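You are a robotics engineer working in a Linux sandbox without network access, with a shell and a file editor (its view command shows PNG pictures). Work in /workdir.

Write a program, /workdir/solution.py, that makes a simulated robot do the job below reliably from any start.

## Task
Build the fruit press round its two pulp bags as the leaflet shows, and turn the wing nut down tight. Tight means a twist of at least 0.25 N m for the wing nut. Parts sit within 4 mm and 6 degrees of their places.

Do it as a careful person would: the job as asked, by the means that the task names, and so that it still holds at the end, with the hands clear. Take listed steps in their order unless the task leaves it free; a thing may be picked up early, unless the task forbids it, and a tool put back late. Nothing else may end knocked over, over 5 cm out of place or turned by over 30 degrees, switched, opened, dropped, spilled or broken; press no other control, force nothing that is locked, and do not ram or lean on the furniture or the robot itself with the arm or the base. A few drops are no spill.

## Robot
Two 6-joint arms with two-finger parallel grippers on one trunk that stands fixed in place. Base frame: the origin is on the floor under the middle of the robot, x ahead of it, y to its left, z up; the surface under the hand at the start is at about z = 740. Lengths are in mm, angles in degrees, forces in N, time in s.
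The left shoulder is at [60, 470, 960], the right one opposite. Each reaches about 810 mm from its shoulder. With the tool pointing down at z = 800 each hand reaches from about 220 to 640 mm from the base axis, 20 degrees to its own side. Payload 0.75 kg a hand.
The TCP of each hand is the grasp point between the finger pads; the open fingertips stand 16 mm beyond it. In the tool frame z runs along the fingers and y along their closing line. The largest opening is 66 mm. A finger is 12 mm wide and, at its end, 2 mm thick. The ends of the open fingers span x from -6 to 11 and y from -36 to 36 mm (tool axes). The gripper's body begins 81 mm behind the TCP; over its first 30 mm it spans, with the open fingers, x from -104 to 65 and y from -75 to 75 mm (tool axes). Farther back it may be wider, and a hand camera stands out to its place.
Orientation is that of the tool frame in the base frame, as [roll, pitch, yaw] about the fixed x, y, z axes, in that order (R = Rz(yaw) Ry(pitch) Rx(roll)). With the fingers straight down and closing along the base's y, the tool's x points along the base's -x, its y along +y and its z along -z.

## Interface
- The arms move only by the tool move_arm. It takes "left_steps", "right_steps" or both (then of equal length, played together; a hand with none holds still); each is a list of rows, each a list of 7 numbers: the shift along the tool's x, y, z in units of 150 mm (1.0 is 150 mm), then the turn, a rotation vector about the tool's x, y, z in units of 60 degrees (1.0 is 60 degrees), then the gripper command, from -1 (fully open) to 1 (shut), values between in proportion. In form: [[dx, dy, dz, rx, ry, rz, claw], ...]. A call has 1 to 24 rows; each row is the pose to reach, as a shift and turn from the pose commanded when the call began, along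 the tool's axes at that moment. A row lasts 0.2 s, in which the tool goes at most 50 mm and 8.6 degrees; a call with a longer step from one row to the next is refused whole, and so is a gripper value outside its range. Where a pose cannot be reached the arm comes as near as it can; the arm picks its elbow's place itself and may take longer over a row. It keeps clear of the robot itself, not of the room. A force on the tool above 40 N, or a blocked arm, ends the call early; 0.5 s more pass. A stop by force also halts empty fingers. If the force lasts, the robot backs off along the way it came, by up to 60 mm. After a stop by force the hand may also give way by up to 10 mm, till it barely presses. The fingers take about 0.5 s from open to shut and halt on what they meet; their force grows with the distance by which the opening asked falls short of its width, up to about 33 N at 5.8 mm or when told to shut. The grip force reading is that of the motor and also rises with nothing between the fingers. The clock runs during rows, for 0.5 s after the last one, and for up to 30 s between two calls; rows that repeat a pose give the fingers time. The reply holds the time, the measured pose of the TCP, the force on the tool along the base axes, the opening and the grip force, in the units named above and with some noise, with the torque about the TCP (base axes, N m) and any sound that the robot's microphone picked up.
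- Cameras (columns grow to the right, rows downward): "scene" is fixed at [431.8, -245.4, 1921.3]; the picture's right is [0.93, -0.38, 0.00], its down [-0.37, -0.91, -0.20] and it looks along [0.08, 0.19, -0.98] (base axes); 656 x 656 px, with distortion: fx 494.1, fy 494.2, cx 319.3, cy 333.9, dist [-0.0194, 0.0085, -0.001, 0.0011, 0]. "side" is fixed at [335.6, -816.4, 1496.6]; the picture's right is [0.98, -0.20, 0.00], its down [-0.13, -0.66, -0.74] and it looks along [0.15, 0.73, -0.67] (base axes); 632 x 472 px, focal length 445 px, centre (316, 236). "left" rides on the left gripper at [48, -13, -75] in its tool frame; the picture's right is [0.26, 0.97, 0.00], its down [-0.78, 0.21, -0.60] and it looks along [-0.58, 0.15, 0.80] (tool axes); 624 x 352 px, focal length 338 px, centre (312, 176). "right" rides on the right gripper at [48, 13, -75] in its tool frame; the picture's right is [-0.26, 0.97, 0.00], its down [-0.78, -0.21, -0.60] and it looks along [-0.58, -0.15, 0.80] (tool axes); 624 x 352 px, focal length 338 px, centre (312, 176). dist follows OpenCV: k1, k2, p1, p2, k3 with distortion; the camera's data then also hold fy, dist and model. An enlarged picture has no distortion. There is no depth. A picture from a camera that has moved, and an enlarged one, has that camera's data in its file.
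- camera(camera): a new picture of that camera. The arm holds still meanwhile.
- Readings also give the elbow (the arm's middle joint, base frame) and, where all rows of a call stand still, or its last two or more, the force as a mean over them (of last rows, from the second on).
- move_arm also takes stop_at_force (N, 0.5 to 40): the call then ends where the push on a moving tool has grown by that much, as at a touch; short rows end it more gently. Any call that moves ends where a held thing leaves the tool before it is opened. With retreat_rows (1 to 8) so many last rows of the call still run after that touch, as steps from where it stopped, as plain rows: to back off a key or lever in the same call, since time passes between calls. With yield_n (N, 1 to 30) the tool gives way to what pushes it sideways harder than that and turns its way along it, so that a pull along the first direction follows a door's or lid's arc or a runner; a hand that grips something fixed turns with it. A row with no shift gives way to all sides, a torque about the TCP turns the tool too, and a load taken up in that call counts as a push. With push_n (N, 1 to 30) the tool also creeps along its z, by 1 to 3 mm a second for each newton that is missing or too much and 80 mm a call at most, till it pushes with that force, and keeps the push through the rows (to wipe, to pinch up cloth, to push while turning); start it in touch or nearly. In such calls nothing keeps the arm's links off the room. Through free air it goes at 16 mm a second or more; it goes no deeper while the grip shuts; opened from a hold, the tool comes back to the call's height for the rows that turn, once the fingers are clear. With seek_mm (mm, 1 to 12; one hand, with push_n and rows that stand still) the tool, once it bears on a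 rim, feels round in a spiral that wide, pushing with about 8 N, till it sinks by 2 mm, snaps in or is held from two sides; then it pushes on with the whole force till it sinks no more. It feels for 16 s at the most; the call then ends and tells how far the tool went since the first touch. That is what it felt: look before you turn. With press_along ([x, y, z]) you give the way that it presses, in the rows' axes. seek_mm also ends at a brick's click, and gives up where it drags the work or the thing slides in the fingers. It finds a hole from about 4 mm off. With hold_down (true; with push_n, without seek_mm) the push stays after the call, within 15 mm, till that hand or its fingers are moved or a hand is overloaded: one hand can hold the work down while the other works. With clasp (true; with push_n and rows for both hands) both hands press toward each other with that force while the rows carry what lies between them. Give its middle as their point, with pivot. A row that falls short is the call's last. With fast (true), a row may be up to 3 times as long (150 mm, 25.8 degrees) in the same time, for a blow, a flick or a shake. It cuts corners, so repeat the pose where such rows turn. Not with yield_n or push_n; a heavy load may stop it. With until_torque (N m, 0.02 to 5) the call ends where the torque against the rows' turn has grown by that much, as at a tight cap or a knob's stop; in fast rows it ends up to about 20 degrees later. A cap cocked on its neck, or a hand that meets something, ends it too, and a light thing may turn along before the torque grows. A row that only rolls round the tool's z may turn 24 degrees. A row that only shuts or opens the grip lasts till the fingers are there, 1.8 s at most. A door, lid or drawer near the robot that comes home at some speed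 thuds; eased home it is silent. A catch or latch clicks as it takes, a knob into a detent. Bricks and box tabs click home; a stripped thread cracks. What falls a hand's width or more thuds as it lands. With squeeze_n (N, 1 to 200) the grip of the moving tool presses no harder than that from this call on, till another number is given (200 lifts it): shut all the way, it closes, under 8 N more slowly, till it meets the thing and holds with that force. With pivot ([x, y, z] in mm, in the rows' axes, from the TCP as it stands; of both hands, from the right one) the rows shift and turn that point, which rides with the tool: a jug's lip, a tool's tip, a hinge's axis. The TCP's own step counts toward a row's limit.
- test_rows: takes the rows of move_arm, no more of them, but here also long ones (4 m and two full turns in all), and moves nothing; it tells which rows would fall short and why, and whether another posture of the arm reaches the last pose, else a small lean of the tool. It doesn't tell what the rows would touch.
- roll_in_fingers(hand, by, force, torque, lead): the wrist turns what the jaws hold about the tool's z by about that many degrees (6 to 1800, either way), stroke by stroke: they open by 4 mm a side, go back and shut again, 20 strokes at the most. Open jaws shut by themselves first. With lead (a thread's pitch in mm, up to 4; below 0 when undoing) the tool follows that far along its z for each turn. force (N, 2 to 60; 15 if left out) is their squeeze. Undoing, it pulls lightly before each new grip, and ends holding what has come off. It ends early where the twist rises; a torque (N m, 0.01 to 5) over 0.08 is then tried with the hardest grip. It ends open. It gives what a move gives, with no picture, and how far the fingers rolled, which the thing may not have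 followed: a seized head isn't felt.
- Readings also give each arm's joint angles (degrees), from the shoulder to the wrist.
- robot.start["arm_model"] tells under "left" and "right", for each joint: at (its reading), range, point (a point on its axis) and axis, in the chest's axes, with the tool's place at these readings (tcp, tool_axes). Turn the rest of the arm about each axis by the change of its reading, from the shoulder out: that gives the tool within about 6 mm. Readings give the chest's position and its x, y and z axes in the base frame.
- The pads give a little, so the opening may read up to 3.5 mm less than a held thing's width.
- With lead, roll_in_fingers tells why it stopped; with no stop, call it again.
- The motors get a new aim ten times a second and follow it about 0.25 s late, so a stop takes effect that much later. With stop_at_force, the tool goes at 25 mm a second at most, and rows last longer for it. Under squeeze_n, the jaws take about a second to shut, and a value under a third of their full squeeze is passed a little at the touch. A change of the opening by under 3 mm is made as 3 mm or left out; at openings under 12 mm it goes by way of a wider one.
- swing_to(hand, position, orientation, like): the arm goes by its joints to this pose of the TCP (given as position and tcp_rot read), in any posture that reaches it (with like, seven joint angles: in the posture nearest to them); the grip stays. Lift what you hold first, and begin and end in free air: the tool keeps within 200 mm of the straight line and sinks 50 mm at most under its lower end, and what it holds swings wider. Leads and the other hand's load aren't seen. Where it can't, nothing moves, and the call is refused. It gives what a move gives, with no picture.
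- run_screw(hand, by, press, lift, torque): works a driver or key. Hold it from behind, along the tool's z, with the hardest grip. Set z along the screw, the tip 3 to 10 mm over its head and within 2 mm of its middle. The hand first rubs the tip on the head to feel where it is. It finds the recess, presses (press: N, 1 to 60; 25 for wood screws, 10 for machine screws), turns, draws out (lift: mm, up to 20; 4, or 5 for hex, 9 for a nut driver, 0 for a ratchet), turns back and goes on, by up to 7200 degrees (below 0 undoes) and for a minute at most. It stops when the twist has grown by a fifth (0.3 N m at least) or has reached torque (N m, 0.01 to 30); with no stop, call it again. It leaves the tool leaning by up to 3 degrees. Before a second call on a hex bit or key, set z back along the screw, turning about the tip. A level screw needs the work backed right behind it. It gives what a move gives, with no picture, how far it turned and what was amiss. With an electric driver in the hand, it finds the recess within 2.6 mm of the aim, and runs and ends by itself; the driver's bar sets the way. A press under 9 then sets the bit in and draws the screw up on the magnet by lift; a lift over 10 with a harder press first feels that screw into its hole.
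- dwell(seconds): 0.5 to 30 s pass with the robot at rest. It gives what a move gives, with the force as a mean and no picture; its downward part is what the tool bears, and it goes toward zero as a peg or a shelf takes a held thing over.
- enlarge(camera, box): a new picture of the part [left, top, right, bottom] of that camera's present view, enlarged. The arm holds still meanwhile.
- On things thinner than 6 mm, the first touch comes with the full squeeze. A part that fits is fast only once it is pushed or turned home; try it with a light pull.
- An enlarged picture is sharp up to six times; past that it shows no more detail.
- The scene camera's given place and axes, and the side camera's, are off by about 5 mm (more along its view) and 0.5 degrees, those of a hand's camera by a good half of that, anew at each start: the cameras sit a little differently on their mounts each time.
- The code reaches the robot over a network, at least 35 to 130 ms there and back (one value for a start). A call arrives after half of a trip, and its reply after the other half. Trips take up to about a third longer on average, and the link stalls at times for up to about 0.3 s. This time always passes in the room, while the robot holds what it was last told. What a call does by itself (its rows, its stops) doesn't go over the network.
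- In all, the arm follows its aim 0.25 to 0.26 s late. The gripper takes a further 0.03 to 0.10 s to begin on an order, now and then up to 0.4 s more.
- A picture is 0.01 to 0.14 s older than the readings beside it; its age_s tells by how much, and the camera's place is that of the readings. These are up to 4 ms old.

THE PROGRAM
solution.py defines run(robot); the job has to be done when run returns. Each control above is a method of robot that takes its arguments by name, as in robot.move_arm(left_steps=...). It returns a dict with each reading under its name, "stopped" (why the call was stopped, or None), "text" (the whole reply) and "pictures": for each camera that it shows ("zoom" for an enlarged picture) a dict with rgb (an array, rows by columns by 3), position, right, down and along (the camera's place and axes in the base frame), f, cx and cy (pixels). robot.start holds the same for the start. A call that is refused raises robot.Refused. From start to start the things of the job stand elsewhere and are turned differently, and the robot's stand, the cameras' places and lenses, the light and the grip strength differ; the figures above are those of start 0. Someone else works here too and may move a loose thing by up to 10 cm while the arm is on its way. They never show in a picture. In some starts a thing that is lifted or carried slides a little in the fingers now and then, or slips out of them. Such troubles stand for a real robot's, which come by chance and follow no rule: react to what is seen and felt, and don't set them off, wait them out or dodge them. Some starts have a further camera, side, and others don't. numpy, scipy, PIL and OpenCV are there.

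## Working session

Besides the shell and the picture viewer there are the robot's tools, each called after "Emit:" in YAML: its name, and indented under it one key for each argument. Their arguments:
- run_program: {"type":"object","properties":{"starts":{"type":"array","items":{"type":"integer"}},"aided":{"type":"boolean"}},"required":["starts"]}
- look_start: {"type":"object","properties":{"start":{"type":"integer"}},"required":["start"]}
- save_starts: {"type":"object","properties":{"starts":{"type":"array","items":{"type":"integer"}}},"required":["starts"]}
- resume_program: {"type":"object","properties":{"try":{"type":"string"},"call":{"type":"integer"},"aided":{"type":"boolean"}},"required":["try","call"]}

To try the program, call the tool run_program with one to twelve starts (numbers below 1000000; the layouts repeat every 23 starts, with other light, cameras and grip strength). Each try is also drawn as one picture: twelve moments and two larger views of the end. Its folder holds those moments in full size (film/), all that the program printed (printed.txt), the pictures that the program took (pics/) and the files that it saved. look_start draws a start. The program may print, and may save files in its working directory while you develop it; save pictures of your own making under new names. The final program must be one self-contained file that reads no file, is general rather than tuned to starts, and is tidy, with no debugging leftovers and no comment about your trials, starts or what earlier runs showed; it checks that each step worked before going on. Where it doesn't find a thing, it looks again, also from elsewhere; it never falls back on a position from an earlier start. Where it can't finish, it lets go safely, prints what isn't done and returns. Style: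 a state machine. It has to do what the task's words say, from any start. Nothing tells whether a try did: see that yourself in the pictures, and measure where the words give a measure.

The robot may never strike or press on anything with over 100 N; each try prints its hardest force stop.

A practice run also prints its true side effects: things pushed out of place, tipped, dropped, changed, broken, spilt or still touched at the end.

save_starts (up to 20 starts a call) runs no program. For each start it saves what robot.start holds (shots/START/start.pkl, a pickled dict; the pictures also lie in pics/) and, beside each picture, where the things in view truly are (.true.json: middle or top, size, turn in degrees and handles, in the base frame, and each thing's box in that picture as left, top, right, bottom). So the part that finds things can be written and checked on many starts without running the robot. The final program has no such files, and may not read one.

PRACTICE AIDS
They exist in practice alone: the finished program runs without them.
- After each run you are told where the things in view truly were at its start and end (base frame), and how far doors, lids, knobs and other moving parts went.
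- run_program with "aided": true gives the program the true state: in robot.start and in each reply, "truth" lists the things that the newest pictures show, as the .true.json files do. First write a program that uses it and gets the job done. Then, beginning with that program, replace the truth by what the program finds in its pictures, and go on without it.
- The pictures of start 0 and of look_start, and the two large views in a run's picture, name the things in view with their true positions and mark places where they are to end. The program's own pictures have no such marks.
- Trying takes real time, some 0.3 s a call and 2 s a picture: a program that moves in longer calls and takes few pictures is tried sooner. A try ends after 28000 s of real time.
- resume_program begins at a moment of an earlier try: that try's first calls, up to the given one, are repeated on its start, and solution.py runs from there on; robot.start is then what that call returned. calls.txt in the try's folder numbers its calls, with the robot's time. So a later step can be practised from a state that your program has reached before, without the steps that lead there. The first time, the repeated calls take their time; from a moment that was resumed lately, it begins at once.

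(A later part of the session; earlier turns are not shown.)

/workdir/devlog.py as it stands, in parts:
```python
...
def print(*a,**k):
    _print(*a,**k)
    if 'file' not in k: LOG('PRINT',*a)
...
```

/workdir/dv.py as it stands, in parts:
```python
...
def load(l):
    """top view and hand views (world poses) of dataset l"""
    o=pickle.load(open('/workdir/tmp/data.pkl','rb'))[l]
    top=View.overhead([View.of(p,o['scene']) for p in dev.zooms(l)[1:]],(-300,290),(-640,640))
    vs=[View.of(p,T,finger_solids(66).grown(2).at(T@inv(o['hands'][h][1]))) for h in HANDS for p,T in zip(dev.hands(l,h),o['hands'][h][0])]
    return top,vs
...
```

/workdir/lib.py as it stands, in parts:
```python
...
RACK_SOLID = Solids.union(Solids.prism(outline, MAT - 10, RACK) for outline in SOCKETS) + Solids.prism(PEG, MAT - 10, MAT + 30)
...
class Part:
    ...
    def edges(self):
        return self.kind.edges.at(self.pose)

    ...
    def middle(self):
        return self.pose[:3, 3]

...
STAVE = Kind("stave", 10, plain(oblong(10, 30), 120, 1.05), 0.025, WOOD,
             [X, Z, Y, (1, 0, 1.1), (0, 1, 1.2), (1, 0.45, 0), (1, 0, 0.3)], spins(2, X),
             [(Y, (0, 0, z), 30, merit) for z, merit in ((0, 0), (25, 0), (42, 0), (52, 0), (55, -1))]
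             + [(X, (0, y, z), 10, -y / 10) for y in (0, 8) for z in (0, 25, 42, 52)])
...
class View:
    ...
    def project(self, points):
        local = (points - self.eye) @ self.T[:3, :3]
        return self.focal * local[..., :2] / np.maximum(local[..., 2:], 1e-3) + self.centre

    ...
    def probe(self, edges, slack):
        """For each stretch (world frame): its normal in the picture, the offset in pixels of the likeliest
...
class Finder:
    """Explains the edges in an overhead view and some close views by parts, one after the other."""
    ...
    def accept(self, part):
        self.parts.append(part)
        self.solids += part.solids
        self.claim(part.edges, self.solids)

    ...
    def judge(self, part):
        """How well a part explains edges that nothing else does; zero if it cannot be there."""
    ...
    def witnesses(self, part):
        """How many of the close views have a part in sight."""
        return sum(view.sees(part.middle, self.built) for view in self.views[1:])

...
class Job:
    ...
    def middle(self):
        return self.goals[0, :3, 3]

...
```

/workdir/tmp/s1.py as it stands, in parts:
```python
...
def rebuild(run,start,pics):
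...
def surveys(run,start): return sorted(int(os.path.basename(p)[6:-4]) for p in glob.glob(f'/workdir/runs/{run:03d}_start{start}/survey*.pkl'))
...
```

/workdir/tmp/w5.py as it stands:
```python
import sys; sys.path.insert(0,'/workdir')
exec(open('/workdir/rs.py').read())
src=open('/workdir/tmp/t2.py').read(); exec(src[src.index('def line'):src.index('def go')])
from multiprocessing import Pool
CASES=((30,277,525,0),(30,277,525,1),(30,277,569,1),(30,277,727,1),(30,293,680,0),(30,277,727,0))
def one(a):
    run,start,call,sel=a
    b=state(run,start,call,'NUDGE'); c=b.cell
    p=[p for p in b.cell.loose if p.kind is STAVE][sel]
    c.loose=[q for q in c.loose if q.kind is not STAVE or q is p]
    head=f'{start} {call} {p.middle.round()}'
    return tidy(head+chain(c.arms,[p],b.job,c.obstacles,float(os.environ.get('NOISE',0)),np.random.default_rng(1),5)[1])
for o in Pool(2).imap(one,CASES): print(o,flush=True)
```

```bash
cd /workdir; cat tmp/t2.py | head -60; time timeout 560 ./py tmp/w5.py
```

```text
"""nudge chains for all hard parts of the layouts, with noisy outcomes"""
import os
import sys; sys.path.insert(0,'/workdir/tmp')
from p1 import *
def line(n):
    return f'\n   {"TIP" if n.tips else "top" if n.touch[2]<-3 else "two" if n.opening else "side"} {n.arm.hand[0]} tip{apply(n.tool,FINGERTIP[None])[0].round()} dir{n.tool[:3,2].round(1)} q3 {n.q[2]:.0f} stroke{n.stroke.round()} to {n.outcome[:3,3].round()} ax{n.outcome[:3,2].round(1)} sc {n.score:.1f}{"F" if n.final else ""}'
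def chain(arms,parts,job,sur,noise=0,rng=None,most=7):
    V={a:job.values(a,sur(None)) for a in arms}; past=[]; out=''
    for i in range(most):
        task=arms,parts,job,V,sur,[]
        tk=plan_taking(*task); t=time.process_time()
        doubt=tk and tk.leaning and job.kind.weight<LIGHT and len(past)%4<3
        n=plan_nudging(*task,past) if not tk or doubt else None
        if not(n and (not tk or n.final or tk.score<3)):
            return tk,out+(f' -> take {tk.score:.0f} lean {tk.leaning}' if tk else ' NONE'),i
        out+=line(n)+f' {time.process_time()-t:.0f}s'; past.append(n); p=n.part; p.pose=n.outcome
        if noise and not n.tips:
            T=shift(p.middle+noise*rng.normal(size=3)*[7,7,0])@turn(Z,noise*rng.normal()*9)@shift(-p.middle)@p.pose
            if unhindered(p,T[None],sur(p)+GROUND): p.pose=T
        low=apply(p.pose,p.kind.dots)
        if (MAT_COLUMN.distance(low)>0).all() or (MAT_COLUMN.distance(low)<0).all():
            up=max(p.kind.rests[:3],key=lambda r:(p.kind.twins[:,:3,:3]@r[2,:3]@p.pose[2,:3]).max())
            u=max(p.kind.twins[:,:3,:3]@up[2,:3],key=lambda u:u@p.pose[2,:3])
            if angle_between(u,p.pose[2,:3])<20: p.pose=shift(p.middle)@pose(Rotation.align_vectors([Z],[p.pose[:3,:3]@u])[0].as_matrix())@shift(-p.middle)@p.pose
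            p.pose=shift(-GROUND.distance(apply(p.pose,p.kind.dots)).min()*Z)@p.pose
    return None,out+' ENDLESS',most
def tidy(out): return out.replace('  ',' ').replace('. ',' ').replace('.]',']').replace('[ ','[').replace('  ',' ')
def go(l):
    arms,loose,stands=setup(l); built=[Part(BASE,np.eye(4))]; out=''; rng=np.random.default_rng(l)
    for job in LEAFLET:
        parts=[p for p in loose if p.kind is job.kind]; sur=lambda but:stands+bodies(p for p in loose+built if p is not but)
        if parts:
            head=' '.join(f'{p.middle.round()}ax{p.pose[:3,2].round(1)}' for p in parts[:3])
            tk,o,n=chain(arms,parts,job,sur,float(os.environ.get('NOISE',0)),rng)
            if n or not tk: out+=f'{l} {job.kind.name} {head}{o}\n'
            loose.remove(tk.part if tk else parts[0])
        built.append(Part(job.kind,job.goals[0]))
    return tidy(out)
if __name__=='__main__':
    from multiprocessing import Pool
    for o in Pool(2).imap(go,list(map(int,sys.argv[1:])) or range(23)): print(o,end='',flush=True)
277 525 [109 144 757]
 side l tip[73 125 757] dir[0.6 -0.3 -0.8] q3 63 stroke[39 9 0] to [143 158 745] ax[-0.2 -1 0 ] sc -17.1 8s
 top l tip[150 208 757] dir[0.5 -0.2 -0.8] q3 43 stroke[0 65 0] to [143 223 745] ax[-0.2 -1 0 ] sc -15.0 11s
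 top l tip[150 273 757] dir[0.5 -0.2 -0.8] q3 54 stroke[0 125 0] to [143 348 745] ax[-0.2 -1 0 ] sc -12.4 21s
 side l tip[132 276 745] dir[0.5 -0.3 -0.8] q3 59 stroke[41 86 0] to [162 432 745] ax[0.2 -1 0 ] sc -9.2 31s -> take 5 lean False
277 525 [111 296 757] -> take 2 lean False
277 569 [123 340 753]
 side l tip[124 267 751] dir[0.5 0.1 -0.8] q3 59 stroke[36 120 0] to [128 450 745] ax[0.5 -0.8 0 ] sc 0.2F 1s -> take 12 lean False
277 727 [128 141 752]
 top l tip[134 192 762] dir[0.4 -0.4 -0.8] q3 42 stroke[0 125 0] to [129 266 751] ax[-0 -1 0] sc -27.7 17s
 side l tip[127 194 752] dir[0.5 0 -0.8] q3 46 stroke[39 119 0] to [137 377 753] ax[0.5 -0.9 -0.1] sc -0.2F 1s -> take 12 lean False
293 680 [121 226 754]
 side l tip[121 154 754] dir[0.5 -0 -0.8] q3 53 stroke[37 120 0] to [126 336 754] ax[0.5 -0.8 -0.1] sc 4.2F 1s -> take 9 lean False
277 727 [205 305 745]
 top l tip[198 355 758] dir[0.6 -0.4 -0.7] q3 46 stroke[-39 119 0] to [166 423 745] ax[0.1 -1 0 ] sc -14.3 19s -> take -1 lean False
real	1m24.241s
user	2m20.517s
sys	0m3.397s
```

```bash
cd /workdir; ./lg 31 346 58 78 | cut -c1-170; ./lg 30 277 525 545 | cut -c1-170; sed -n 1,259p src/45_arm.py
```

```text
73s c58 swing r [0 -45 117 0 105 0] 1 err [-0.2 -0.4 -0.1 0.1 0.2 0.1]
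73s c58 cam 23 none
73s c58 survey hoo[-126,204,762]q77 bag[-30,-476,761]q62 bag[107,-206,795]q74 nut[-198,-367,765]q76 pla[-88,-313,758]q74 boa[86,-415,763]q67 boa[-10,-195,763]q73 blo[-179
73s c58 cal left [-0.1 -0.2 -0.2 1.2 0.7 -4.1] [-0.1 0.9 -1.8 -0 0 0.1]
73s c58 cal right [-0.2 0.1 -0.4 1.6 -1.4 -1.6] [0.3 1 -0.6 0 0.1 0.1]
73s c58 LAYOUT 1 [array([109.,144.,757]),array([111.,296.,757])]
73s c58 CHOOSE stave 
73s c58 NUDGE stave nudge side stave[111 296 757] left tip[108 224 757] dir[0.37,0.04,-0.93] stroke[2 40 0] to[114 336 757] score -12.5
104s c59 jaws l 0 -> 0.0 force 26.0
109s c60 swing l [23 60 37 -13 64 37] 1 err [0.1 -0.5 -0.2 -0.1 0.3 -0.4]
110s c61 glide l 2mm miss [0.5 -1.1 3.8] F [-4 2 2] open 0.0
110s c62 fit1 close_in stave q0.76 views [25] d [-1.2 0.9 0.6 0.1 -0.6 -0 ] at [110.2 297 757.9]
112s c63 glide l 34mm miss [1.1 0.5 4.1] F [1 -1 2] open 0.0
112s c64 fit2 close_in stave q0.74 views [25,26] d [-1.4 0.9 0.7 0.3 -0.8 0.1] at [110.1 297 757.9]
113s c65 glide l 2mm miss [0 0.9 2.4] F [-1 1 2] open 0.0
114s c66 glide l 36mm miss [-0 0.9 1.2] F [-8 3 2] open 0.0
116s c67 glide l 4mm miss [-1.1 -7.7 0.9] F [18 -8 -1] open 0.0
117s c68 glide l 10mm miss [-2.6 -3.8 -2 ] F [14 -8 -3] open 0.0
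118s c69 glide l 3mm miss [-6 -17.7 -1.7] F [16 -10 -4] open 0.0
120s c70 glide l 2mm miss [-9 -31.3 -1.8] F [10 -9 -5] open 0.0
122s c71 glide l 7mm miss [-12.3 -39.5 1.3] F [-17 -0 6] open 0.0
122s c72 glide l 2mm miss [0.4 0.8 2.2] F [-12 4 1] open 0.0
124s c73 glide l 14mm miss [0.6 -2.3 1.8] F [-11 4 2] open 0.0
126s c74 glide l 68mm miss [-1.1 -0.5 -2 ] F [2 -1 -5] open 0.0
126s c74 SURVEY stave 
130s c75 swing l [0 -45 117 0 105 0] 1 err [0.3 -0.7 0.1 -0.1 -0.7 0.1]
130s c75 swing_to [0 -45 0 117 0 105 0] [0.3,-45.2,0.0,117.1,-0.1,104.8,0.1]
131s c76 swing_to [0 -45 0 117 0 105 0] [-0.4,-45.1,0.0,117.3,0.2,105.3,-0.1]
132s c78 pan q0.84 n281 [0 0 -0]
660s c525 cam 195 q0.89 n130 [0.1 0 0.2] [0.01,-0.05,-0.02]
660s c525 fit83 inspect stave q0.76 views [193,194,195] d [0.3 0.1 1 -0.1 0 -0.6] at [-34 -47.1 853 ]
660s c525 MISFIT stave [0.1,0.08] [0.3 0.1 1 -0.1 0 -0.6]
660s c525 CHOOSE stave 
660s c525 NUDGE stave nudge side stave[111 296 757] left tip[115 224 757] dir[0.53,-0.12,-0.84] stroke[33 89 0] to[115 376 757] score 2.5
673s c526 swing r [0 -45 117 0 105 0] 1 err [0 -0.9 -0.1 0.1 0 0.2]
674s c527 jaws l 0 -> 0.0 force 15.3
677s c528 swing_to [23 38 0 79 -26 14 -12] [23.2,38.5,0.0,80.1,-27.3,13.8,-11.2]
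681s c530 swing l [21 42 76 -10 28 18] 1 err [-0 -0.3 0.1 -0.3 0.3 0.3]
682s c531 glide l 2mm miss [-0.4 0.8 0.7] F [-7 3 2] open 0.0
682s c532 fit84 close_in stave q0.80 views [196] d [0.4 -0.2 0.1 0.6 -0.4 0.6] at [111.8 296.3 757.3]
683s c533 glide l 35mm miss [-1.2 0.9 0.7] F [-8 4 4] open 0.0
683s c534 fit85 close_in stave q0.79 views [196,197] d [0.2 -0.3 0.3 0.5 -0.1 0.5] at [111.6 296.2 757.4]
685s c535 glide l 34mm miss [-0.9 0.1 1.4] F [-10 4 2] open 0.0
686s c536 glide l 5mm miss [-1.3 -6.7 1.5] F [8 -3 -3] open 0.0
688s c537 glide l 18mm miss [-0.7 -0.6 0.1] F [-9 1 2] open 0.0
690s c538 glide l 19mm miss [0.4 -1.4 -2 ] F [-10 2 4] open 0.0
691s c539 glide l 21mm miss [-0.6 1.3 -1.2] F [-1 1 -1] open 0.0
693s c540 glide l 19mm miss [-0.6 1.6 -2.9] F [-10 3 3] open 0.0
694s c541 glide l 19mm miss [-1.1 1.8 -3.6] F [-13 2 3] open 0.0
695s c542 glide l 1mm miss [-0.8 0.1 -0.4] F [-2 0 0] open 0.0
696s c543 glide l 16mm miss [0.6 -3.5 2.4] F [-9 2 3] open 0.0
698s c544 glide l 69mm miss [-0.8 -0.9 -1.6] F [12 -2 -4] open 0.0
698s c544 SURVEY stave 
702s c545 swing l [0 -45 117 0 105 0] 1 err [-0.2 -0.7 -0.1 0 0.2 -0.2]
702s c545 swing_to [0 -45 0 117 0 105 0] [0.0,-45.3,0.0,116.9,0.0,105.1,-0.1]


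# ---------------------------------------------------------------- driving an arm

def read_pose(reply, hand):
    return pose(Rotation.from_euler("xyz", reply[f"{hand}_tcp_rot"], degrees=True).as_matrix(), reply[f"{hand}_position"])


class Slack:
    """How far the soft joints come to rest from their aim: they sag under weight and stick within a band.

    A Kalman filter for each joint follows an offset and the width of that band.
    """
    SAG = np.array([0, 0.135, 0.11, 0.2, 0.1, 0.2])
    SOFTNESS = np.degrees(1 / np.array([65, 120, 150, 20, 60, 15]))
    NOISE = np.array([0.07, 0.14, 0.22, 0.14, 0.2, 0.25])
    DRIFT = np.array([0.0003, 0.002, 0.002, 0.001, 0.001, 0.001])

    def __init__(self, hand):
        self.hand, self.weight = hand, 0.0
        self.state = np.column_stack([np.zeros(6), [0.12, 0.85, 0.35, 0.33, 0.33, 0.2]])
        self.covariance = np.array([spread([sigma, sigma]) for sigma in self.NOISE])

    def carry(self, weight):
        self.covariance[:, 0, 0] += (self.SOFTNESS * [0, 2, 1, 0.3, 0.5, 0.1] * (weight - self.weight)) ** 2
        self.weight = weight

    def forget(self):
        self.covariance[:, 0, 0] += (3 * self.NOISE) ** 2
        self.state[:, 0] = self.state[:, 0].clip(-2 * self.NOISE, 2 * self.NOISE)

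    def ways(self, change):
        return np.clip(change / self.NOISE, -1, 1)

    def lag(self, q, change):
        """Reading minus aim, at the end of a change of the joints."""
        own = gravity(self.hand, q)
        sag = self.SAG * own + self.SOFTNESS * (gravity(self.hand, q, self.weight) - own)
        return sag + self.state[:, 0] - self.state[:, 1] * self.ways(change)

    def strain(self, q, force):
        """How far beyond the readings q the joints have to aim to exert a force (base frame)."""
        return self.SOFTNESS * np.degrees((force[..., None, :] @ jacobian(self.hand, q)[..., :3, :])[..., 0, :]) / 1000

    def learn(self, aim, q, change, travel):
        self.covariance[:, 0, 0] += np.minimum(self.DRIFT * travel, self.NOISE) ** 2 + (0.25 * self.NOISE) ** 2
        row = np.column_stack([np.ones(6), -self.ways(change)])
        gain = (self.covariance @ row[..., None])[..., 0]
        variance = (gain * row).sum(1) + self.NOISE ** 2
        moved = np.abs(change) > self.NOISE
        self.state += gain * (moved * (q - aim - self.lag(q, change)) / variance)[:, None]
        self.covariance -= gain[:, :, None] * gain[:, None] * (moved / variance)[:, None, None]


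class Arm:
    """One arm with its gripper and camera. What it holds is load, a Part whose pose is in the tool frame."""

    def __init__(self, robot, hand):
        self.robot, self.hand = robot, hand
        self.aim = read_pose(robot.start, hand)
        self.calibration = Calibration(hand, inv(self.aim) @ camera_pose(robot.start["pictures"][hand]))
        self.slack, self.claw, self.load, self.width, self.push = Slack(hand), -1.0, None, 0.0, 0 * Z
        self.sample = View.of(robot.start["pictures"][hand], np.eye(4))
        self.read(robot.start)

    def read(self, reply):
        rough = np.delete(reply[f"{self.hand}_joint angles"], 2)
        self.q = joints_near(self.hand, rough, read_pose(reply, self.hand))
        self.opening, self.torque = reply[f"{self.hand}_opening"], reply[f"{self.hand}_moment"][2]
        self.bears = reply[f"{self.hand}_contact_force"][2] > 16

    @property
    def tool(self):
        return self.calibration.tool(self.q)

    @property
    def shoulder(self):
        return self.calibration.frames(self.q)[0][:3, 3]

    @property
    def parked(self):
        return np.abs(joints_near(self.hand, self.q, self.aim) - PARKED).max() < 5

    @property
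    def held(self):
        """The load where it is in the world."""
        return Part(self.load.kind, self.tool @ self.load.pose)

    def hold(self, load):
        self.load = load
        self.slack.carry(load.kind.weight if load else 0.0)

    def solids(self, q=None, opening=None):
        """The arm's bodies, without its load."""
        frames = self.calibration.frames(self.q if q is None else q)
        hand = finger_solids(self.opening if opening is None else opening) + HAND_SOLID
        return hand.at(frames[6]) + FOREARM_SOLID.at(frames[2]) + UPPER_ARM_SOLID.at(frames[1])

    def room(self, q, obstacles, most=30.0):
        """How far the hand, its load and the forearm are from the obstacles at the readings q."""
        frames = self.calibration.frames(q)
        points = [hand_points(frames[6], self.opening), apply(frames[2], FOREARM_BALLS[:, :3])]
        radii = [HAND_BALLS[:, 3], FOREARM_BALLS[:, 3]]
        if self.load:
            points.append(apply(frames[6] @ self.load.pose, self.load.kind.dots))
            radii.append(np.zeros(len(self.load.kind.dots)))
        return obstacles.gap(np.concatenate(points, -2), np.concatenate(radii), most).min(-1)

    def joints(self, T, near):
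        """The readings for a tool pose, in the wrist posture of the readings near."""
        both = self.calibration.joints(T)
        apart = np.nan_to_num(np.abs(both - near).max(-1), nan=np.inf)
        if apart.min() > 90:
            raise OutOfReach(f"a pose is out of the {self.hand} arm's reach")
        return both[apart.argmin()]

    def follow(self, tools, near):
        """The readings for a row of tool poses, beginning near the readings given."""
        return list(itertools.accumulate(tools, lambda q, T: self.joints(T, q), initial=near))[1:]

    def swing(self, *stops):
        """Goes through the readings stops by the joints. Tool poses alone would not bend the wrist over to its other side."""
        aims = [joints_near(self.hand, self.q, self.aim)]
        for before, q in zip([self.q, *stops], stops):
            aim, last = q - self.slack.lag(q, q - before), aims[-1]
            if last[4] * aim[4] < 0:
                parts = (last[4] - np.sign(last[4]) * np.array([14, -14])) / (last[4] - aim[4])
                near, far = last + np.outer(parts.clip(0, 1), aim - last)
                self.play(forward(self.hand, np.vstack([aims, self.leg(last, near)])[1:]))
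                if not self.aim_joints(far):
                    self.play(forward(self.hand, self.leg(near, far)))
                aims = [far]
            aims += [*self.leg(aims[-1], aim), aim]
        self.play(forward(self.hand, np.array(aims[1:])))
        if (np.abs(self.q - stops[-1]) > [25, 12, 12, 12, 12, 25]).any():
            self.aim_afresh(self.q)
            raise Trouble(f"the {self.hand} arm did not get where it was sent")

    def leg(self, start, end):
        """Joint angles from start to end, in steps that a row can make; an outstretched arm goes more slowly."""
        q = np.linspace(start, end, 41)
        way = forward(self.hand, q)
        shifts, turns = np.linalg.norm(twist(inv(way[:-1]) @ way[1:]).reshape(-1, 2, 3), axis=2).T
        rows = np.maximum(shifts / np.interp(q[1:, 2], (40, 70), (18, 46)), turns / 8).clip(np.abs(q[1] - q[0]).max() / 12)
        rows = np.append(0, rows.cumsum())
        parts = np.interp(np.linspace(0, rows[-1], int(rows[-1]) + 2)[1:], rows, np.linspace(0, 1, 41))
        return start + np.outer(parts, end - start)

    def aim_joints(self, q):
        """Aims the joints at q outright, whereas rows tell only changes of the tool's pose; False if it is refused."""
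        T = forward(self.hand, q)
        try:
            reply = self.robot.swing_to(hand=self.hand, position=T[:3, 3].tolist(), like=np.insert(q, 2, 0).tolist(),
                                        orientation=Rotation.from_matrix(T[:3, :3]).as_euler("xyz", degrees=True).tolist())
        except self.robot.Refused:
            return False
        self.conclude(reply, T)
        return True

    def aim_afresh(self, q):
        """Makes sure that the robot aims where it is thought to, with the arm at the readings q."""
        self.slack.forget()
        self.aim_joints(q - self.slack.SAG * gravity(self.hand, q))

    def conclude(self, reply, aim):
        """Takes in the reply to a move; after a stop the arm aims at where it is."""
        self.read(reply)
        self.aim = forward(self.hand, self.q) if reply["stopped"] else aim
        if reply["stopped"]:
            raise Stopped(f"the {self.hand} arm stopped: {reply['stopped']}")

    def play(self, aims, **options):
        """Sends the tool through aims (base frame), one for each row."""
        rows = int(max(np.linalg.norm(twist(inv(self.aim) @ aims[0]).reshape(2, 3), axis=1) / [48, 8.3])) + 1
        aims = np.vstack([between(self.aim, aims[0], np.arange(1, rows + 1) / rows), aims[1:]])
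        for some in np.split(aims, range(24, len(aims), 24)):
            steps = np.c_[twist(inv(self.aim) @ some) / [150, 150, 150, 60, 60, 60], np.full(len(some), self.claw)]
            self.conclude(self.robot.move_arm(**{f"{self.hand}_steps": steps.tolist()}, **options), some[-1])

    def glide(self, *tools, pace=14.0, spin=4.0, free=True, forces=None, **options):
        """Moves the tool on straight lines through world poses, by up to pace mm and spin degrees a row.
        Free: it touches nothing. forces: what it is to exert at each of the poses."""
        path, changes, pushes, here = [self.q], [], [self.push], self.tool
        for T, force in zip(tools, np.broadcast_to(0.0 if forces is None else forces, (len(tools), 3))):
            step, first = twist(inv(here) @ T), len(path) - 1
            count = int((np.linalg.norm([step[:3], step[3:], force - pushes[-1]], axis=1) / [pace, spin, 2.5]).max()) + 1
            pushes += list(np.linspace(pushes[-1], force, count + 1)[1:])
            for stop in between(here, T, np.arange(1, count + 1) / count):
                path.append(self.joints(stop, path[-1]))
                changes.append(path[-1] - path[max(first, len(path) - 1 - int(20 / pace + 1))])
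            here = T
        q = np.array(path[1:])
        aims = q - self.slack.lag(q, np.array(changes)) + self.slack.strain(q, pushes[1:] @ self.calibration.base[:3, :3])
        self.push = 0 * Z
        self.play(forward(self.hand, np.vstack([aims, aims[-1]])), **options)
        self.push = pushes[-1]
        if free and forces is None:
            if np.linalg.norm(self.miss(here, PAD)) > 20:
                self.play(forward(self.hand, aims[::-1]))
                raise Trouble(f"the {self.hand} arm has run into something")
            self.slack.learn(aims[-1], self.q, changes[-1], np.abs(path[-1] - path[0]).sum())

    def miss(self, T, point):
        """Where a point (tool frame) is, from where it would be with the tool at T."""
        return (self.tool - T)[:3] @ np.append(point, 1)

    def settle(self, T, point, tolerance, tries=4, height=0.4):
        """Aims at T again until a point (tool frame) is near enough; height tells how much its height counts."""
        for _ in range(tries):
            if np.linalg.norm(self.miss(T, point) * [1, 1, height]) < tolerance or self.bears:
                break
            self.glide(T)

    def lower(self, T, point):
        """Lowers the tool to T, pushing a little where it stays high; tells whether a point (tool frame) got there."""
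        push = 0.0
        for _ in range(3):
            self.glide(shift(-push * Z) @ T, pace=7, free=False)
            miss = self.miss(T, point)
            if not 2.5 < miss[2] < 9:
                break
            push += min(miss[2], 5)
        return miss[2] < 3.5 and np.hypot(*miss[:2]) < 7

    def set_jaws(self, opening):
        claw, aims = float(np.clip(1 - 2 * opening / FULL_OPENING, -1, 1)), np.array([self.aim] * 2)
        if claw != self.claw or abs(opening - self.opening) > 3:
            self.claw = claw
            try:
                self.play(aims, squeeze_n=200)
            except Stopped:
                self.play(aims)

    def sight(self, tool, opening, part, cover):
        """How many stretches of a part's edges the camera would see with the tool at a pose."""
        self.sample.T, self.sample.cover = tool @ self.calibration.mount, finger_solids(opening).grown(2).at(tool)
        return self.sample.shown(part.edges, cover + part.core).sum()

    def picture(self, cover=Solids()):
        """A view from the hand's camera, placed by the calibration."""
        picture = self.robot.camera(camera=self.hand)["pictures"][self.hand]
        self.q = joints_near(self.hand, self.q, camera_pose(picture) @ inv(self.calibration.given_mount))
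        view = View.of(picture, np.eye(4))
        view.q, view.opening, view.others = self.q, self.opening, cover
        return self.place(view)

    def place(self, view):
        """Gives one of this arm's views the pose that the calibration expects."""
        view.T, view.doubt = self.calibration.expect(view.q)
        view.cover = finger_solids(view.opening).grown(2).at(self.calibration.tool(view.q)) + view.others
        return view

    def calibrate(self, view, built, cover=Solids()):
        """Learns from the fixed things in one of this arm's views; tells whether it showed them clearly."""
        fit = locate_camera(self.place(view), built, cover)
        if fit:
            self.calibration.learn(view.q, view.T, fit.information)
            view.cover = finger_solids(view.opening).grown(2).at(view.T @ inv(self.calibration.mount)) + view.others
        return fit is not None
```

```bash
cd /workdir; ./lg 31 316 294 303 | cut -c1-170 | tail -16; ./lg 31 346 218 230 | cut -c1-170 | tail -16;  ./lg 31 346 257 267 | cut -c1-170 | tail -12; grep -l "survey.*pkl" tmp/*.py *.py; sed -n 1,347p src/30_vision.py | grep -n "def \|^class "
```

```text
496s c294 survey boa[-25,-347,763]q82 blo[-180,-87,764]q76 sta[10,267,782]q80 bag[127,-173,795]q80 bag[99,-323,795]q80 sta[-184,126,757]q78 sta[-120,197,776]q79 sta[-173,
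496s c294 cal left [-0.3 0 0 2.6 0.2 -1.7] [-0.2 -3.7 5.1 0 -0.2 -0.2]
496s c294 cal right [0 0.3 -0 -0.3 -0.2 -2 ] [1.5 1 -0.4 0 0.1 0.1]
496s c294 CHOOSE stave 
496s c294 PICK stave take stave[-39 98 757] left w30 pad[3 0 -43] dir[-0.12,-0.32,-0.94] q[33 59 52 19 66 94] way[8 23 66] then right score 8.5 skew 39
521s c295 jaws l 56 -> 55.1 force 0.1
525s c296 swing l [30 52 52 18 73 94] 1 err [0.2 -0.5 0.5 0.5 -0.4 -0.4]
526s c297 glide l 3mm miss [0 -0.9 2.1] F [-4 2 1] open 55.1
526s c298 fit13 close_in stave q0.78 views [115] d [0.5 0.3 0.4 0.1 -0.1 -0.1] at [-38.1 98.1 757.6]
528s c299 glide l 34mm miss [1.3 -1.7 2.8] F [-11 7 1] open 55.1
528s c300 fit14 close_in stave q0.79 views [115,116] d [0.6 0.3 0.7 0.2 -0 -0.1] at [-37.9 98.2 757.9]
529s c301 glide l 2mm miss [0.5 -0.3 1.2] F [-8 4 1] open 55.1
531s c302 glide l 35mm miss [0.1 -1 1.1] F [-7 6 3] open 55.1
532s c303 jaws l 0 -> 39.8 force 20.9
532s c303 PRINT PICK: the left hand did not get hold of the stave
532s c303 RECOVER stave 
375s c218 CHOOSE stave 
375s c218 PICK stave take stave[109 150 759] left w30 pad[3 -0 41] dir[0.29,-0.43,-0.85] q[24 68 38 21 49 122] way[-20 30 60] then right score 1.2 skew 39
400s c219 jaws l 56 -> 55.6 force 0.0
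404s c220 swing l [22 53 56 23 46 118] 1 err [0.1 -0.4 1.7 0.6 -0.9 -0.8]
405s c221 glide l 3mm miss [-1.6 1.4 -3.8] F [-12 4 1] open 55.6
405s c222 fit9 close_in stave q0.82 views [85] d [-0.2 -0.1 -1.5 1.1 0.4 0.2] at [109 149.8 757.8]
407s c223 glide l 35mm miss [-1.7 0.2 -1.5] F [-12 5 1] open 55.6
407s c224 fit10 close_in stave q0.84 views [85,86] d [-0.5 0.1 -1.1 1.7 0.7 0.4] at [108.7 150 758.2]
409s c225 glide l 29mm miss [4.3 3.3 7 ] F [-13 7 7] open 55.6
410s c226 glide l 1mm miss [5.5 2.3 7 ] F [-12 6 10] open 55.6
411s c227 glide l 0mm miss [5 2.3 6.9] F [-8 4 9] open 55.3
412s c228 jaws l 0 -> 33.6 force 31.2
414s c229 STOPPED move_arm stopped in row 3 (left hand): the held thing left the tool; the commanded pose is now the measured one [([0.12,0.15,-0.04],[4.1,-1.6,-0.3]),([0
414s c230 glide l* 3mm miss [-0.6 -1.8 1.6] F [0 1 -3] open 0.0
414s c230 PRINT PICK: the stave does not come up: the left arm stopped: stopped in row 3 (left hand): the held thing left the tool; the commanded pose is now the measured
414s c230 RECOVER stave 
460s c258 jaws l 56 -> 55.6 force 0.1
463s c259 swing l [18 50 66 35 35 -52] 1 err [0.2 0.2 -0.4 -0.1 0.2 0.1]
464s c260 glide l 2mm miss [1.2 -0.5 -0.2] F [12 -3 -4] open 55.6
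464s c261 fit11 close_in stave q0.73 views [100] d [0.3 -15.7 0.7 -1.2 -2.1 -0.6] at [111.5 152.8 757.7]
466s c262 glide l 43mm miss [-0.9 -1.2 1.4] F [-10 4 3] open 55.6
466s c263 fit12 close_in stave q0.76 views [100,101] d [0.2 -15.8 1 -1.1 -2.1 -0.5] at [111.5 152.7 757.9]
468s c264 glide l 36mm miss [1.7 1.2 0.1] F [-13 6 5] open 55.6
469s c265 glide l 0mm miss [1.5 1.3 0.1] F [10 -4 -4] open 55.6
470s c266 glide l 1mm miss [0.9 0.9 0.1] F [9 -4 -5] open 55.6
471s c267 jaws l 0 -> 0.0 force 26.2
471s c267 PRINT PICK: the left hand did not get hold of the stave
471s c267 RECOVER stave 
tmp/s1.py
tmp/s3.py
devlog.py
8:def shades(colours):
13:def edginess(slope):
17:def camera_pose(picture):
22:class View:
26:    def __init__(self, image, T, focal, centre, cover=Solids()):
34:    def of(cls, picture, T, cover=Solids()):
39:    def overhead(cls, views, xs, ys, scale=1.3):
61:    def eye(self):
65:    def lens(self):
68:    def move(self, T):
72:    def project(self, points):
76:    def on_level(self, pixels, height):
82:    def inside(self, pixels, border=3):
85:    def sees(self, point, cover=Solids()):
89:    def wood(self):
94:    def shown(self, edges, cover=Solids()):
100:    def colours(self, points):
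104:    def edge_map(self, level):
130:    def trace(self, edges, poses, own_side):
141:    def rate(self, edges, poses, slack, own_side=False):
150:    def without(self, mask):
157:    def scan(self, edges, poses, most, level=2, tile=48):
183:    def probe(self, edges, slack):
205:class Fit:
211:    def __init__(self, edges, start, views, frame, covariance, cover=Solids(), body=Solids()):
220:    def pose(self):
224:    def quality(self):
228:    def merit(self):
232:    def doubt(self):
236:    def seen(self, least=3):
242:    def search(self, slacks, count=600, keep=4):
263:    def linearise(self, view, edges, d, slack):
276:    def refine(self, slacks):
296:    def solve(self, coarse, fine=(3, 2, 1.4, 1, 0.7, 0.5, 0.5), count=600, keep=4):
305:    def shake(self, rounds=4):
318:def locate_camera(view, built, cover=Solids()):
338:def find_kit(picture):
```

```bash
cd /workdir; cat tmp/s3.py; echo ------; cat tmp/s1.py; sed -n 22,204p src/30_vision.py
```

```text
import sys; sys.path.insert(0,'/workdir/tmp')
from s1 import *
ims=[]; P=np.array([-165,-155,765.])
for run,start in ((25,105),(25,110),(25,101),(25,98),(25,114)):
    for pics in surveys(run,start)[1:]:
        S=pickle.load(open(f'/workdir/runs/{run:03d}_start{start}/survey{pics}.pkl','rb'))
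        if len(S['views'])>8:
            top,views,built,loose=rebuild(run,start,pics); vs=[top]+[v for v in views if v.sees(P)]
            best=[]
            for r in (5,6,7,7.6):
              for h in (8,12,16,20,25,30,40):
                e=Edges.wall(circle(r,16),0,h,'top sides',4); f=Fit(e,shift((-165,-155,752)),vs,shift(P),spread([2,2,.01,.01,.01,.01])).solve((3,2)); best.append((round(f.quality,2),r,h,f.pose[:3,3].round(1)))
            print(start,pics,len(vs),sorted(best,key=lambda b:-b[0])[:2])
            if len(ims)<6:
              for v in vs[1:3]:
                c=v.project(P).astype(int); im=cv2.getRectSubPix(v.image[...,::-1].astype(np.uint8),(70,70),tuple(map(float,c))); ims.append(cv2.resize(im,(280,280),interpolation=cv2.INTER_CUBIC))
            break
cv2.imwrite('/workdir/tmp/a.png',np.hstack(ims))
------
"""rebuild recorded surveys; overhead support of listed parts (true) and of the same shifted (false)"""
import sys; sys.path.insert(0,'/workdir')
from rs import *
def rebuild(run,start,pics):
    f=f'/workdir/runs/{run:03d}_start{start}'; S=pickle.load(open(f'{f}/survey{pics}.pkl','rb'))
    views=[]
    for v in S['views']:
        w=View.of(picture(run,start,v['index']),v['T'],Solids(*v['cover'])); w.doubt=v['doubt']; views.append(w)
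    last=min(v['index'] for v in S['views'])-1; first=pics==min(int(os.path.basename(p)[6:-4]) for p in glob.glob(f+'/survey*.pkl'))
    last-=first
    tiles=[View.of(picture(run,start,i),S['scene'],Solids()) for i in range(last-7,last+1)]
    top=View.overhead(tiles,(-300,290),(-640,640))
    built=[Part(KIND[n],T) for n,T in S['built']]; loose=[Part(KIND[n],T,q) for n,T,q in S['loose']]
    top.doubt=spread([2,2,2,.1,.1,.1]); locate_camera(top,built)
    return top,views,built,loose
def surveys(run,start): return sorted(int(os.path.basename(p)[6:-4]) for p in glob.glob(f'/workdir/runs/{run:03d}_start{start}/survey*.pkl'))
if __name__=='__main__':
    T,F=[],[]; rng=np.random.default_rng(0)
    for start in (98,99,100,101,103,104,105,108,110,111,112,114):
        top,views,built,loose=rebuild(25,start,surveys(25,start)[0])
        for p in loose:
            f=Finder(top,[],built); cover=RACK_SOLID+bodies(built+[o for o in loose if o is not p])
            def sup(p):
                e=p.edges; e=e[top.shown(e,cover+p.core)]
                return (top.probe(e,1.5)[2].sum()/max(len(e),1),len(e)) if len(e) else (0,0)
            T.append((sup(p),p.kind.name,start,p.middle.round(),p.pose[2,2].round(1)))
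            F.append((sup(Part(p.kind,shift(25*heading(rng.uniform(0,360)))@p.pose)),p.kind.name))
    print('true',np.percentile([t[0][0] for t in T],[0,1,5,10,50]).round(2).tolist(),'false',np.percentile([t[0][0] for t in F],[10,50,75,90,99]).round(2).tolist())
    for t in sorted(T,key=lambda t:t[0][0])[:14]: print(round(t[0][0],2),t[0][1],*t[1:])
class View:
    """A picture with its camera's pose in the world, that pose's covariance, and the robot's bodies that cover it."""
    BINS = 8

    def __init__(self, image, T, focal, centre, cover=Solids()):
        self.image, self.T, self.focal, self.cover = image, T, focal, cover
        self.doubt = np.zeros((6, 6))
        self.centre = np.asarray(centre, float)
        self.size = np.array(image.shape[1::-1])
        self.maps = {}

    @classmethod
    def of(cls, picture, T, cover=Solids()):
        image = cv2.GaussianBlur(picture["rgb"].astype(np.float32), (0, 0), 0.7) + 12
        return cls(image, T, picture["f"], (picture["cx"] - 0.5, picture["cy"] - 0.5), cover)

    @classmethod
    def overhead(cls, views, xs, ys, scale=1.3):
        """Pictures taken from one spot, joined into one that looks straight down on a part of the bench."""
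        T = pose(np.diag([1, -1, -1]), views[0].eye)
        size = (int((xs[1] - xs[0]) * scale), int((ys[1] - ys[0]) * scale))
        focal = scale * (T[2, 3] - MAT)
        centre = (scale * (T[0, 3] - xs[0]), scale * (ys[1] - T[1, 3]))
        joined = cls(np.zeros((size[1], size[0], 3), np.float32), T, focal, centre, views[0].cover)
        filled = np.zeros(size[::-1], bool)
        for view in views:
            H = joined.lens @ T[:3, :3].T @ view.T[:3, :3] @ np.linalg.inv(view.lens)
            image = cv2.warpPerspective(view.image, H, size, borderMode=cv2.BORDER_REPLICATE)
            inside = np.pad(np.ones(view.size[::-1] - 6, np.uint8), 3)
            inside = cv2.warpPerspective(inside, H, size, flags=cv2.INTER_NEAREST) > 0
            shared = inside & filled
            if shared.sum() > 500:
                image *= np.median((joined.image[shared] / image[shared])[::7], axis=0)
            joined.image[inside & ~filled] = image[inside & ~filled]
            filled |= inside
        joined.image[~filled] = joined.image[filled][::50].mean(0)
        return joined

    @property
    def eye(self):
        return self.T[:3, 3]

    @property
    def lens(self):
        return np.array([[self.focal, 0, self.centre[0]], [0, self.focal, self.centre[1]], [0, 0, 1]])

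    def move(self, T):
        """Moves the camera and its cover along with what it shows."""
        self.T, self.cover = T @ self.T, self.cover.at(T)

    def project(self, points):
        local = (points - self.eye) @ self.T[:3, :3]
        return self.focal * local[..., :2] / np.maximum(local[..., 2:], 1e-3) + self.centre

    def on_level(self, pixels, height):
        """The points at a height that the pixels show."""
        rays = np.concatenate([(pixels - self.centre) / self.focal, np.ones(pixels.shape[:-1] + (1,))], -1)
        rays = rays @ self.T[:3, :3].T
        return self.eye + rays * ((height - self.eye[2]) / rays[..., 2])[..., None]

    def inside(self, pixels, border=3):
        return ((pixels > border) & (pixels < self.size - 1 - border)).all(-1)

    def sees(self, point, cover=Solids()):
        return self.inside(self.project(point)) and not (self.cover + cover).hide(point[None], self.eye)[0]

    def wood(self):
        """The redness and yellowness of the bench's wood in this picture."""
        tints = shades(self.image[::8, ::8]).reshape(-1, 3)[:, 1:]
        return np.median(tints[tints[:, 1] > np.percentile(tints[:, 1], 60)], axis=0)

    def shown(self, edges, cover=Solids()):
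        """Which of the edges (world frame) are in the picture and not hidden."""
        good = edges.facing(self.eye) & self.inside(self.project(edges.points))
        good[good] = ~(self.cover + cover).hide(edges.points[good], self.eye)
        return good

    def colours(self, points):
        pixels = np.clip(self.project(points).round().astype(int), 0, self.size - 1)
        return shades(self.image[pixels[..., 1], pixels[..., 0]])

    def edge_map(self, level):
        """Edge strength for each direction, shrunk by 2 ** level and widened by one of its cells."""
        if not self.maps:
            image = cv2.transform(cv2.log(self.image), MIX)
            gx, gy = (cv2.Sobel(image, -1, i, 1 - i, scale=1 / 8) for i in (1, 0))
            xx, xy, yy = (cv2.GaussianBlur(cv2.transform(m, np.ones((1, 3), np.float32)), (0, 0), 0.8)
                          for m in (gx * gx, gx * gy, gy * gy))
            slope = np.sqrt(cv2.magnitude(xx - yy, 2 * xy))
            across = cv2.phase(xx - yy, 2 * xy) / 2
            v, u = np.indices(slope.shape, np.float32)
            du, dv = np.cos(across), np.sin(across)
            crest = (slope > 0.008) & (slope >= np.maximum(cv2.remap(slope, u + du, v + dv, cv2.INTER_LINEAR),
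                                                           cv2.remap(slope, u - du, v - dv, cv2.INTER_LINEAR)))
            off = np.abs((across[crest][:, None] * self.BINS / np.pi - np.arange(self.BINS)) % self.BINS
                         - self.BINS / 2)
            thin = np.zeros(slope.shape + (self.BINS,), np.uint8)
            thin[crest] = 255 * edginess(slope[crest])[:, None] * np.clip(2.4 - 2 * off, 0, 1)
            self.maps["thin"] = thin
        if level not in self.maps:
            cell = 2 ** level
            pooled = cv2.dilate(self.maps["thin"], np.ones((cell, cell)), anchor=(0, 0))[::cell, ::cell]
            wide = cv2.dilate(pooled, np.ones((3, 3)))
            soft = cv2.addWeighted(wide, 0.75, cv2.blur(wide, (3, 3)), 0.25, 0)
            self.maps[level] = cv2.addWeighted(soft, 1.0, cv2.blur(wide, (11, 11)), -0.5, 0)
        return self.maps[level]

    def trace(self, edges, poses, own_side):
        """Column, row and direction of each stretch at each pose, and whether it shows."""
        P = (self.lens @ (inv(self.T) @ poses)[:, :3]).astype(np.float32)
        u, v, w = (P[:, :, :3] @ edges.points.T.astype(np.float32) + P[:, :, 3:]).swapaxes(0, 1)
        du, dv, dw = (P[:, :, :3] @ edges.halves.T.astype(np.float32)).swapaxes(0, 1)
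        w = np.maximum(w, 1e-3)
        u, v = u / w, v / w
        way = np.rint(np.arctan2(dv - v * dw, du - u * dw) * (self.BINS / np.pi)).astype(int) % self.BINS
        facing = edges.facing(apply(inv(poses), self.eye[None])[:, 0]) if own_side else np.ones(u.shape, bool)
        return u, v, way, facing

    def rate(self, edges, poses, slack, own_side=False):
        """Summed edge strength and number of stretches for each pose of the edges, to within slack mm."""
        depth = np.linalg.norm(apply(poses[0], edges.points).mean(0) - self.eye)
        level = int(np.clip(round(np.log2(slack * self.focal / depth / 1.5)), 0, 4))
        u, v, way, good = self.trace(edges, poses, own_side)
        good &= (u > 0) & (v > 0) & (u < self.size[0] - 1) & (v < self.size[1] - 1)
        u, v = ((c * good + 0.5).astype(int) >> level for c in (u, v))
        return (self.edge_map(level)[v, u, way] * good).sum(1) / 255, good.sum(1)

    def without(self, mask):
        """This view with the edges under a mask all but wiped from its edge maps."""
        self.edge_map(2)
        view = copy.copy(self)
        view.maps = {"thin": self.maps["thin"] >> 2 * mask[..., None]}
        return view

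    def scan(self, edges, poses, most, level=2, tile=48):
        """Slides the edges, in each of the poses, over this overhead view; gives the best matches."""
        cell, pad, height = 2 ** level, 160 >> level, poses[0, 2, 3]
        table = self.edge_map(level)
        rows, columns = table.shape[:2]
        places = self.on_level((np.mgrid[:columns, :rows].T + 0.5) * cell - 0.5, height)
        planes = np.pad(np.moveaxis(table, 2, 0), ((0, 1), (pad, pad + tile), (pad, pad + tile)))
        windows = np.lib.stride_tricks.sliding_window_view(np.ascontiguousarray(planes), (tile, tile), (1, 2))
        best, which = np.zeros((2, rows + tile, columns + tile), np.float32)
        for row, column in itertools.product(range(0, rows, tile), range(0, columns, tile)):
            middle = np.minimum([row + tile // 2, column + tile // 2], [rows - 1, columns - 1])
            u, v, way, good = self.trace(edges, shift(places[tuple(middle)] * [1, 1, 0]) @ poses, True)
            pick = np.argsort(~good, axis=1, kind="stable")[:, :good.sum(1).max()]
            u, v, way, good = (np.take_along_axis(a, pick, 1) for a in (u, v, way, good))
            u, v = ((c + 0.5).astype(int) >> level for c in (u, v))
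            total = windows[np.where(good, way, self.BINS), v - middle[0] + row + pad,
                            u - middle[1] + column + pad].sum(1, dtype=np.uint16)
            score = total / (255 * good.sum(1) + 500).astype(np.float32)[:, None, None]
            best[row:row + tile, column:column + tile] = score.max(0)
            which[row:row + tile, column:column + tile] = score.argmax(0)
        smooth = cv2.GaussianBlur(best[:rows, :columns], (0, 0), 0.7)
        v, u = np.nonzero((smooth == cv2.dilate(smooth, np.ones((5, 5)))) & (smooth > 0.12))
        order = np.argsort(-smooth[v, u])[:most]
        v, u = v[order], u[order]
        return shift(places[v, u] * [1, 1, 0]) @ poses[which[v, u].astype(int)]

    def probe(self, edges, slack):
        """For each stretch (world frame): its normal in the picture, the offset in pixels of the likeliest
        edge along that normal, and how clear that edge is."""
        middle = self.project(edges.points)
        half = self.project(edges.points + edges.halves) - middle
        normal = unit(half[:, ::-1] * [1, -1])
        slack = np.maximum(slack * self.focal / np.linalg.norm(edges.points - self.eye, axis=1), 1.0)[:, None]
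        reach = int(min(2.2 * slack.max(), 30)) + 2
        steps = np.arange(-reach, reach + 1.0)
        grid = (middle[:, None, None] + np.linspace(-0.7, 0.7, 4)[:, None, None] * half[:, None, None]
                + steps[:, None] * normal[:, None, None]).astype(np.float32).reshape(len(middle), -1, 2)
        strip = cv2.remap(self.image, grid, None, cv2.INTER_LINEAR, borderMode=cv2.BORDER_REPLICATE)
        strip = strip.reshape(len(middle), 4, -1, 3).sum(1)
        change = (strip[:, 2:] - strip[:, :-2]) / strip.mean(1, keepdims=True) @ MIX.T
        slope = np.sqrt(np.einsum("ijk,ijk->ij", change, change)) / 2
        low, mid, high = slope[:, :-2], slope[:, 1:-1], slope[:, 2:]
        offset = steps[2:-2] + np.clip((high - low) / (4 * mid - 2 * low - 2 * high + 1e-9), -0.5, 0.5)
        clear = edginess(mid) * ((mid >= low) & (mid >= high))
        best = np.arange(len(middle)), (clear * mid ** 0.25 * np.exp(-0.5 * (offset / slack) ** 2)).argmax(1)
        return normal, offset[best], clear[best] * np.exp(-0.5 * (offset[best] / slack[:, 0]) ** 2)
```

```bash
cd /workdir; cat > tmp/x1.py <<'E'
import sys; sys.path.insert(0,'/workdir/tmp')
from s1 import *
def per_view(f,part):
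    cover=RACK_SOLID+f.solids; out=[]
    for view,mask in zip(f.views,f.claimed):
        shown=part.edges[view.shown(part.edges,cover+part.core)]
        if len(shown):
            u,v=view.project(shown.points).round().astype(int).T; w=1-.9*mask[v,u]
            out.append(f'{w@view.probe(shown,.7)[2]:.0f}/{w.sum():.0f}({len(shown)})')
    return ' '.join(out)
for run,start in ((31,300),(31,316),(31,339),(31,323),(31,369),(31,415),(30,277)):
    S=surveys(run,start); first=pickle.load(open(f'/workdir/runs/{run:03d}_start{start}/survey{S[0]}.pkl','rb'))['loose']
    n=0
    for pics in S[1:]:
        L=pickle.load(open(f'/workdir/runs/{run:03d}_start{start}/survey{pics}.pkl','rb'))['loose']
        odd=[i for i,(k,T,q) in enumerate(L) if k=='stave' and abs(T[2,2])>.6 and min(np.linalg.norm(T[:3,3]-F[1][:3,3]) for F in first)>15]
        if odd and n<2:
            n+=1
            top,views,built,loose=rebuild(run,start,pics); p=loose[odd[0]]
            f=Finder(top,views,built)
            for o in loose:
                if o is not p: f.accept(o)
            print(run,start,pics,p.middle.round(),'q',round(p.quality,2),'now',round(f.judge(p),2),'wit',f.witnesses(p),per_view(f,p),'contrast',STAVE.contrast)
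E
timeout 500 ./py tmp/x1.py
```

```text
31 300 54 [-42. 428. 810.] q 0.78 now 0.78 wit 0 42/44(63) 0/0(1) contrast 1.0
31 300 94 [-42. 428. 813.] q 0.8 now 0.8 wit 0 43/45(63) contrast 1.0
31 316 39 [-23. 174. 812.] q 0.77 now 0.77 wit 0 43/48(62) contrast 1.0
31 316 69 [-31. 144. 812.] q 0.74 now 0.74 wit 0 42/48(48) contrast 1.0
31 339 39 [  1. 279. 812.] q 0.7 now 0.7 wit 0 39/47(60) contrast 1.0
31 339 69 [  3. 280. 812.] q 0.65 now 0.65 wit 0 40/53(60) contrast 1.0
31 323 39 [ -6. 426. 813.] q 0.81 now 0.81 wit 0 56/62(66) contrast 1.0
31 323 69 [-41. 428. 812.] q 0.79 now 0.79 wit 0 42/45(63) contrast 1.0
31 369 69 [-39. 427. 799.] q 0.74 now 0.74 wit 0 41/44(61) contrast 1.0
31 369 99 [-140.  436.  800.] q 0.73 now 0.73 wit 0 41/48(48) contrast 1.0
31 415 144 [ -38. -541.  795.] q 0.61 now 0.59 wit 0 35/50(60) contrast 1.0
30 277 300 [119. 184. 817.] q 0.48 now 0.48 wit 0 43/66(66) 4/22(22) contrast 1.0
```

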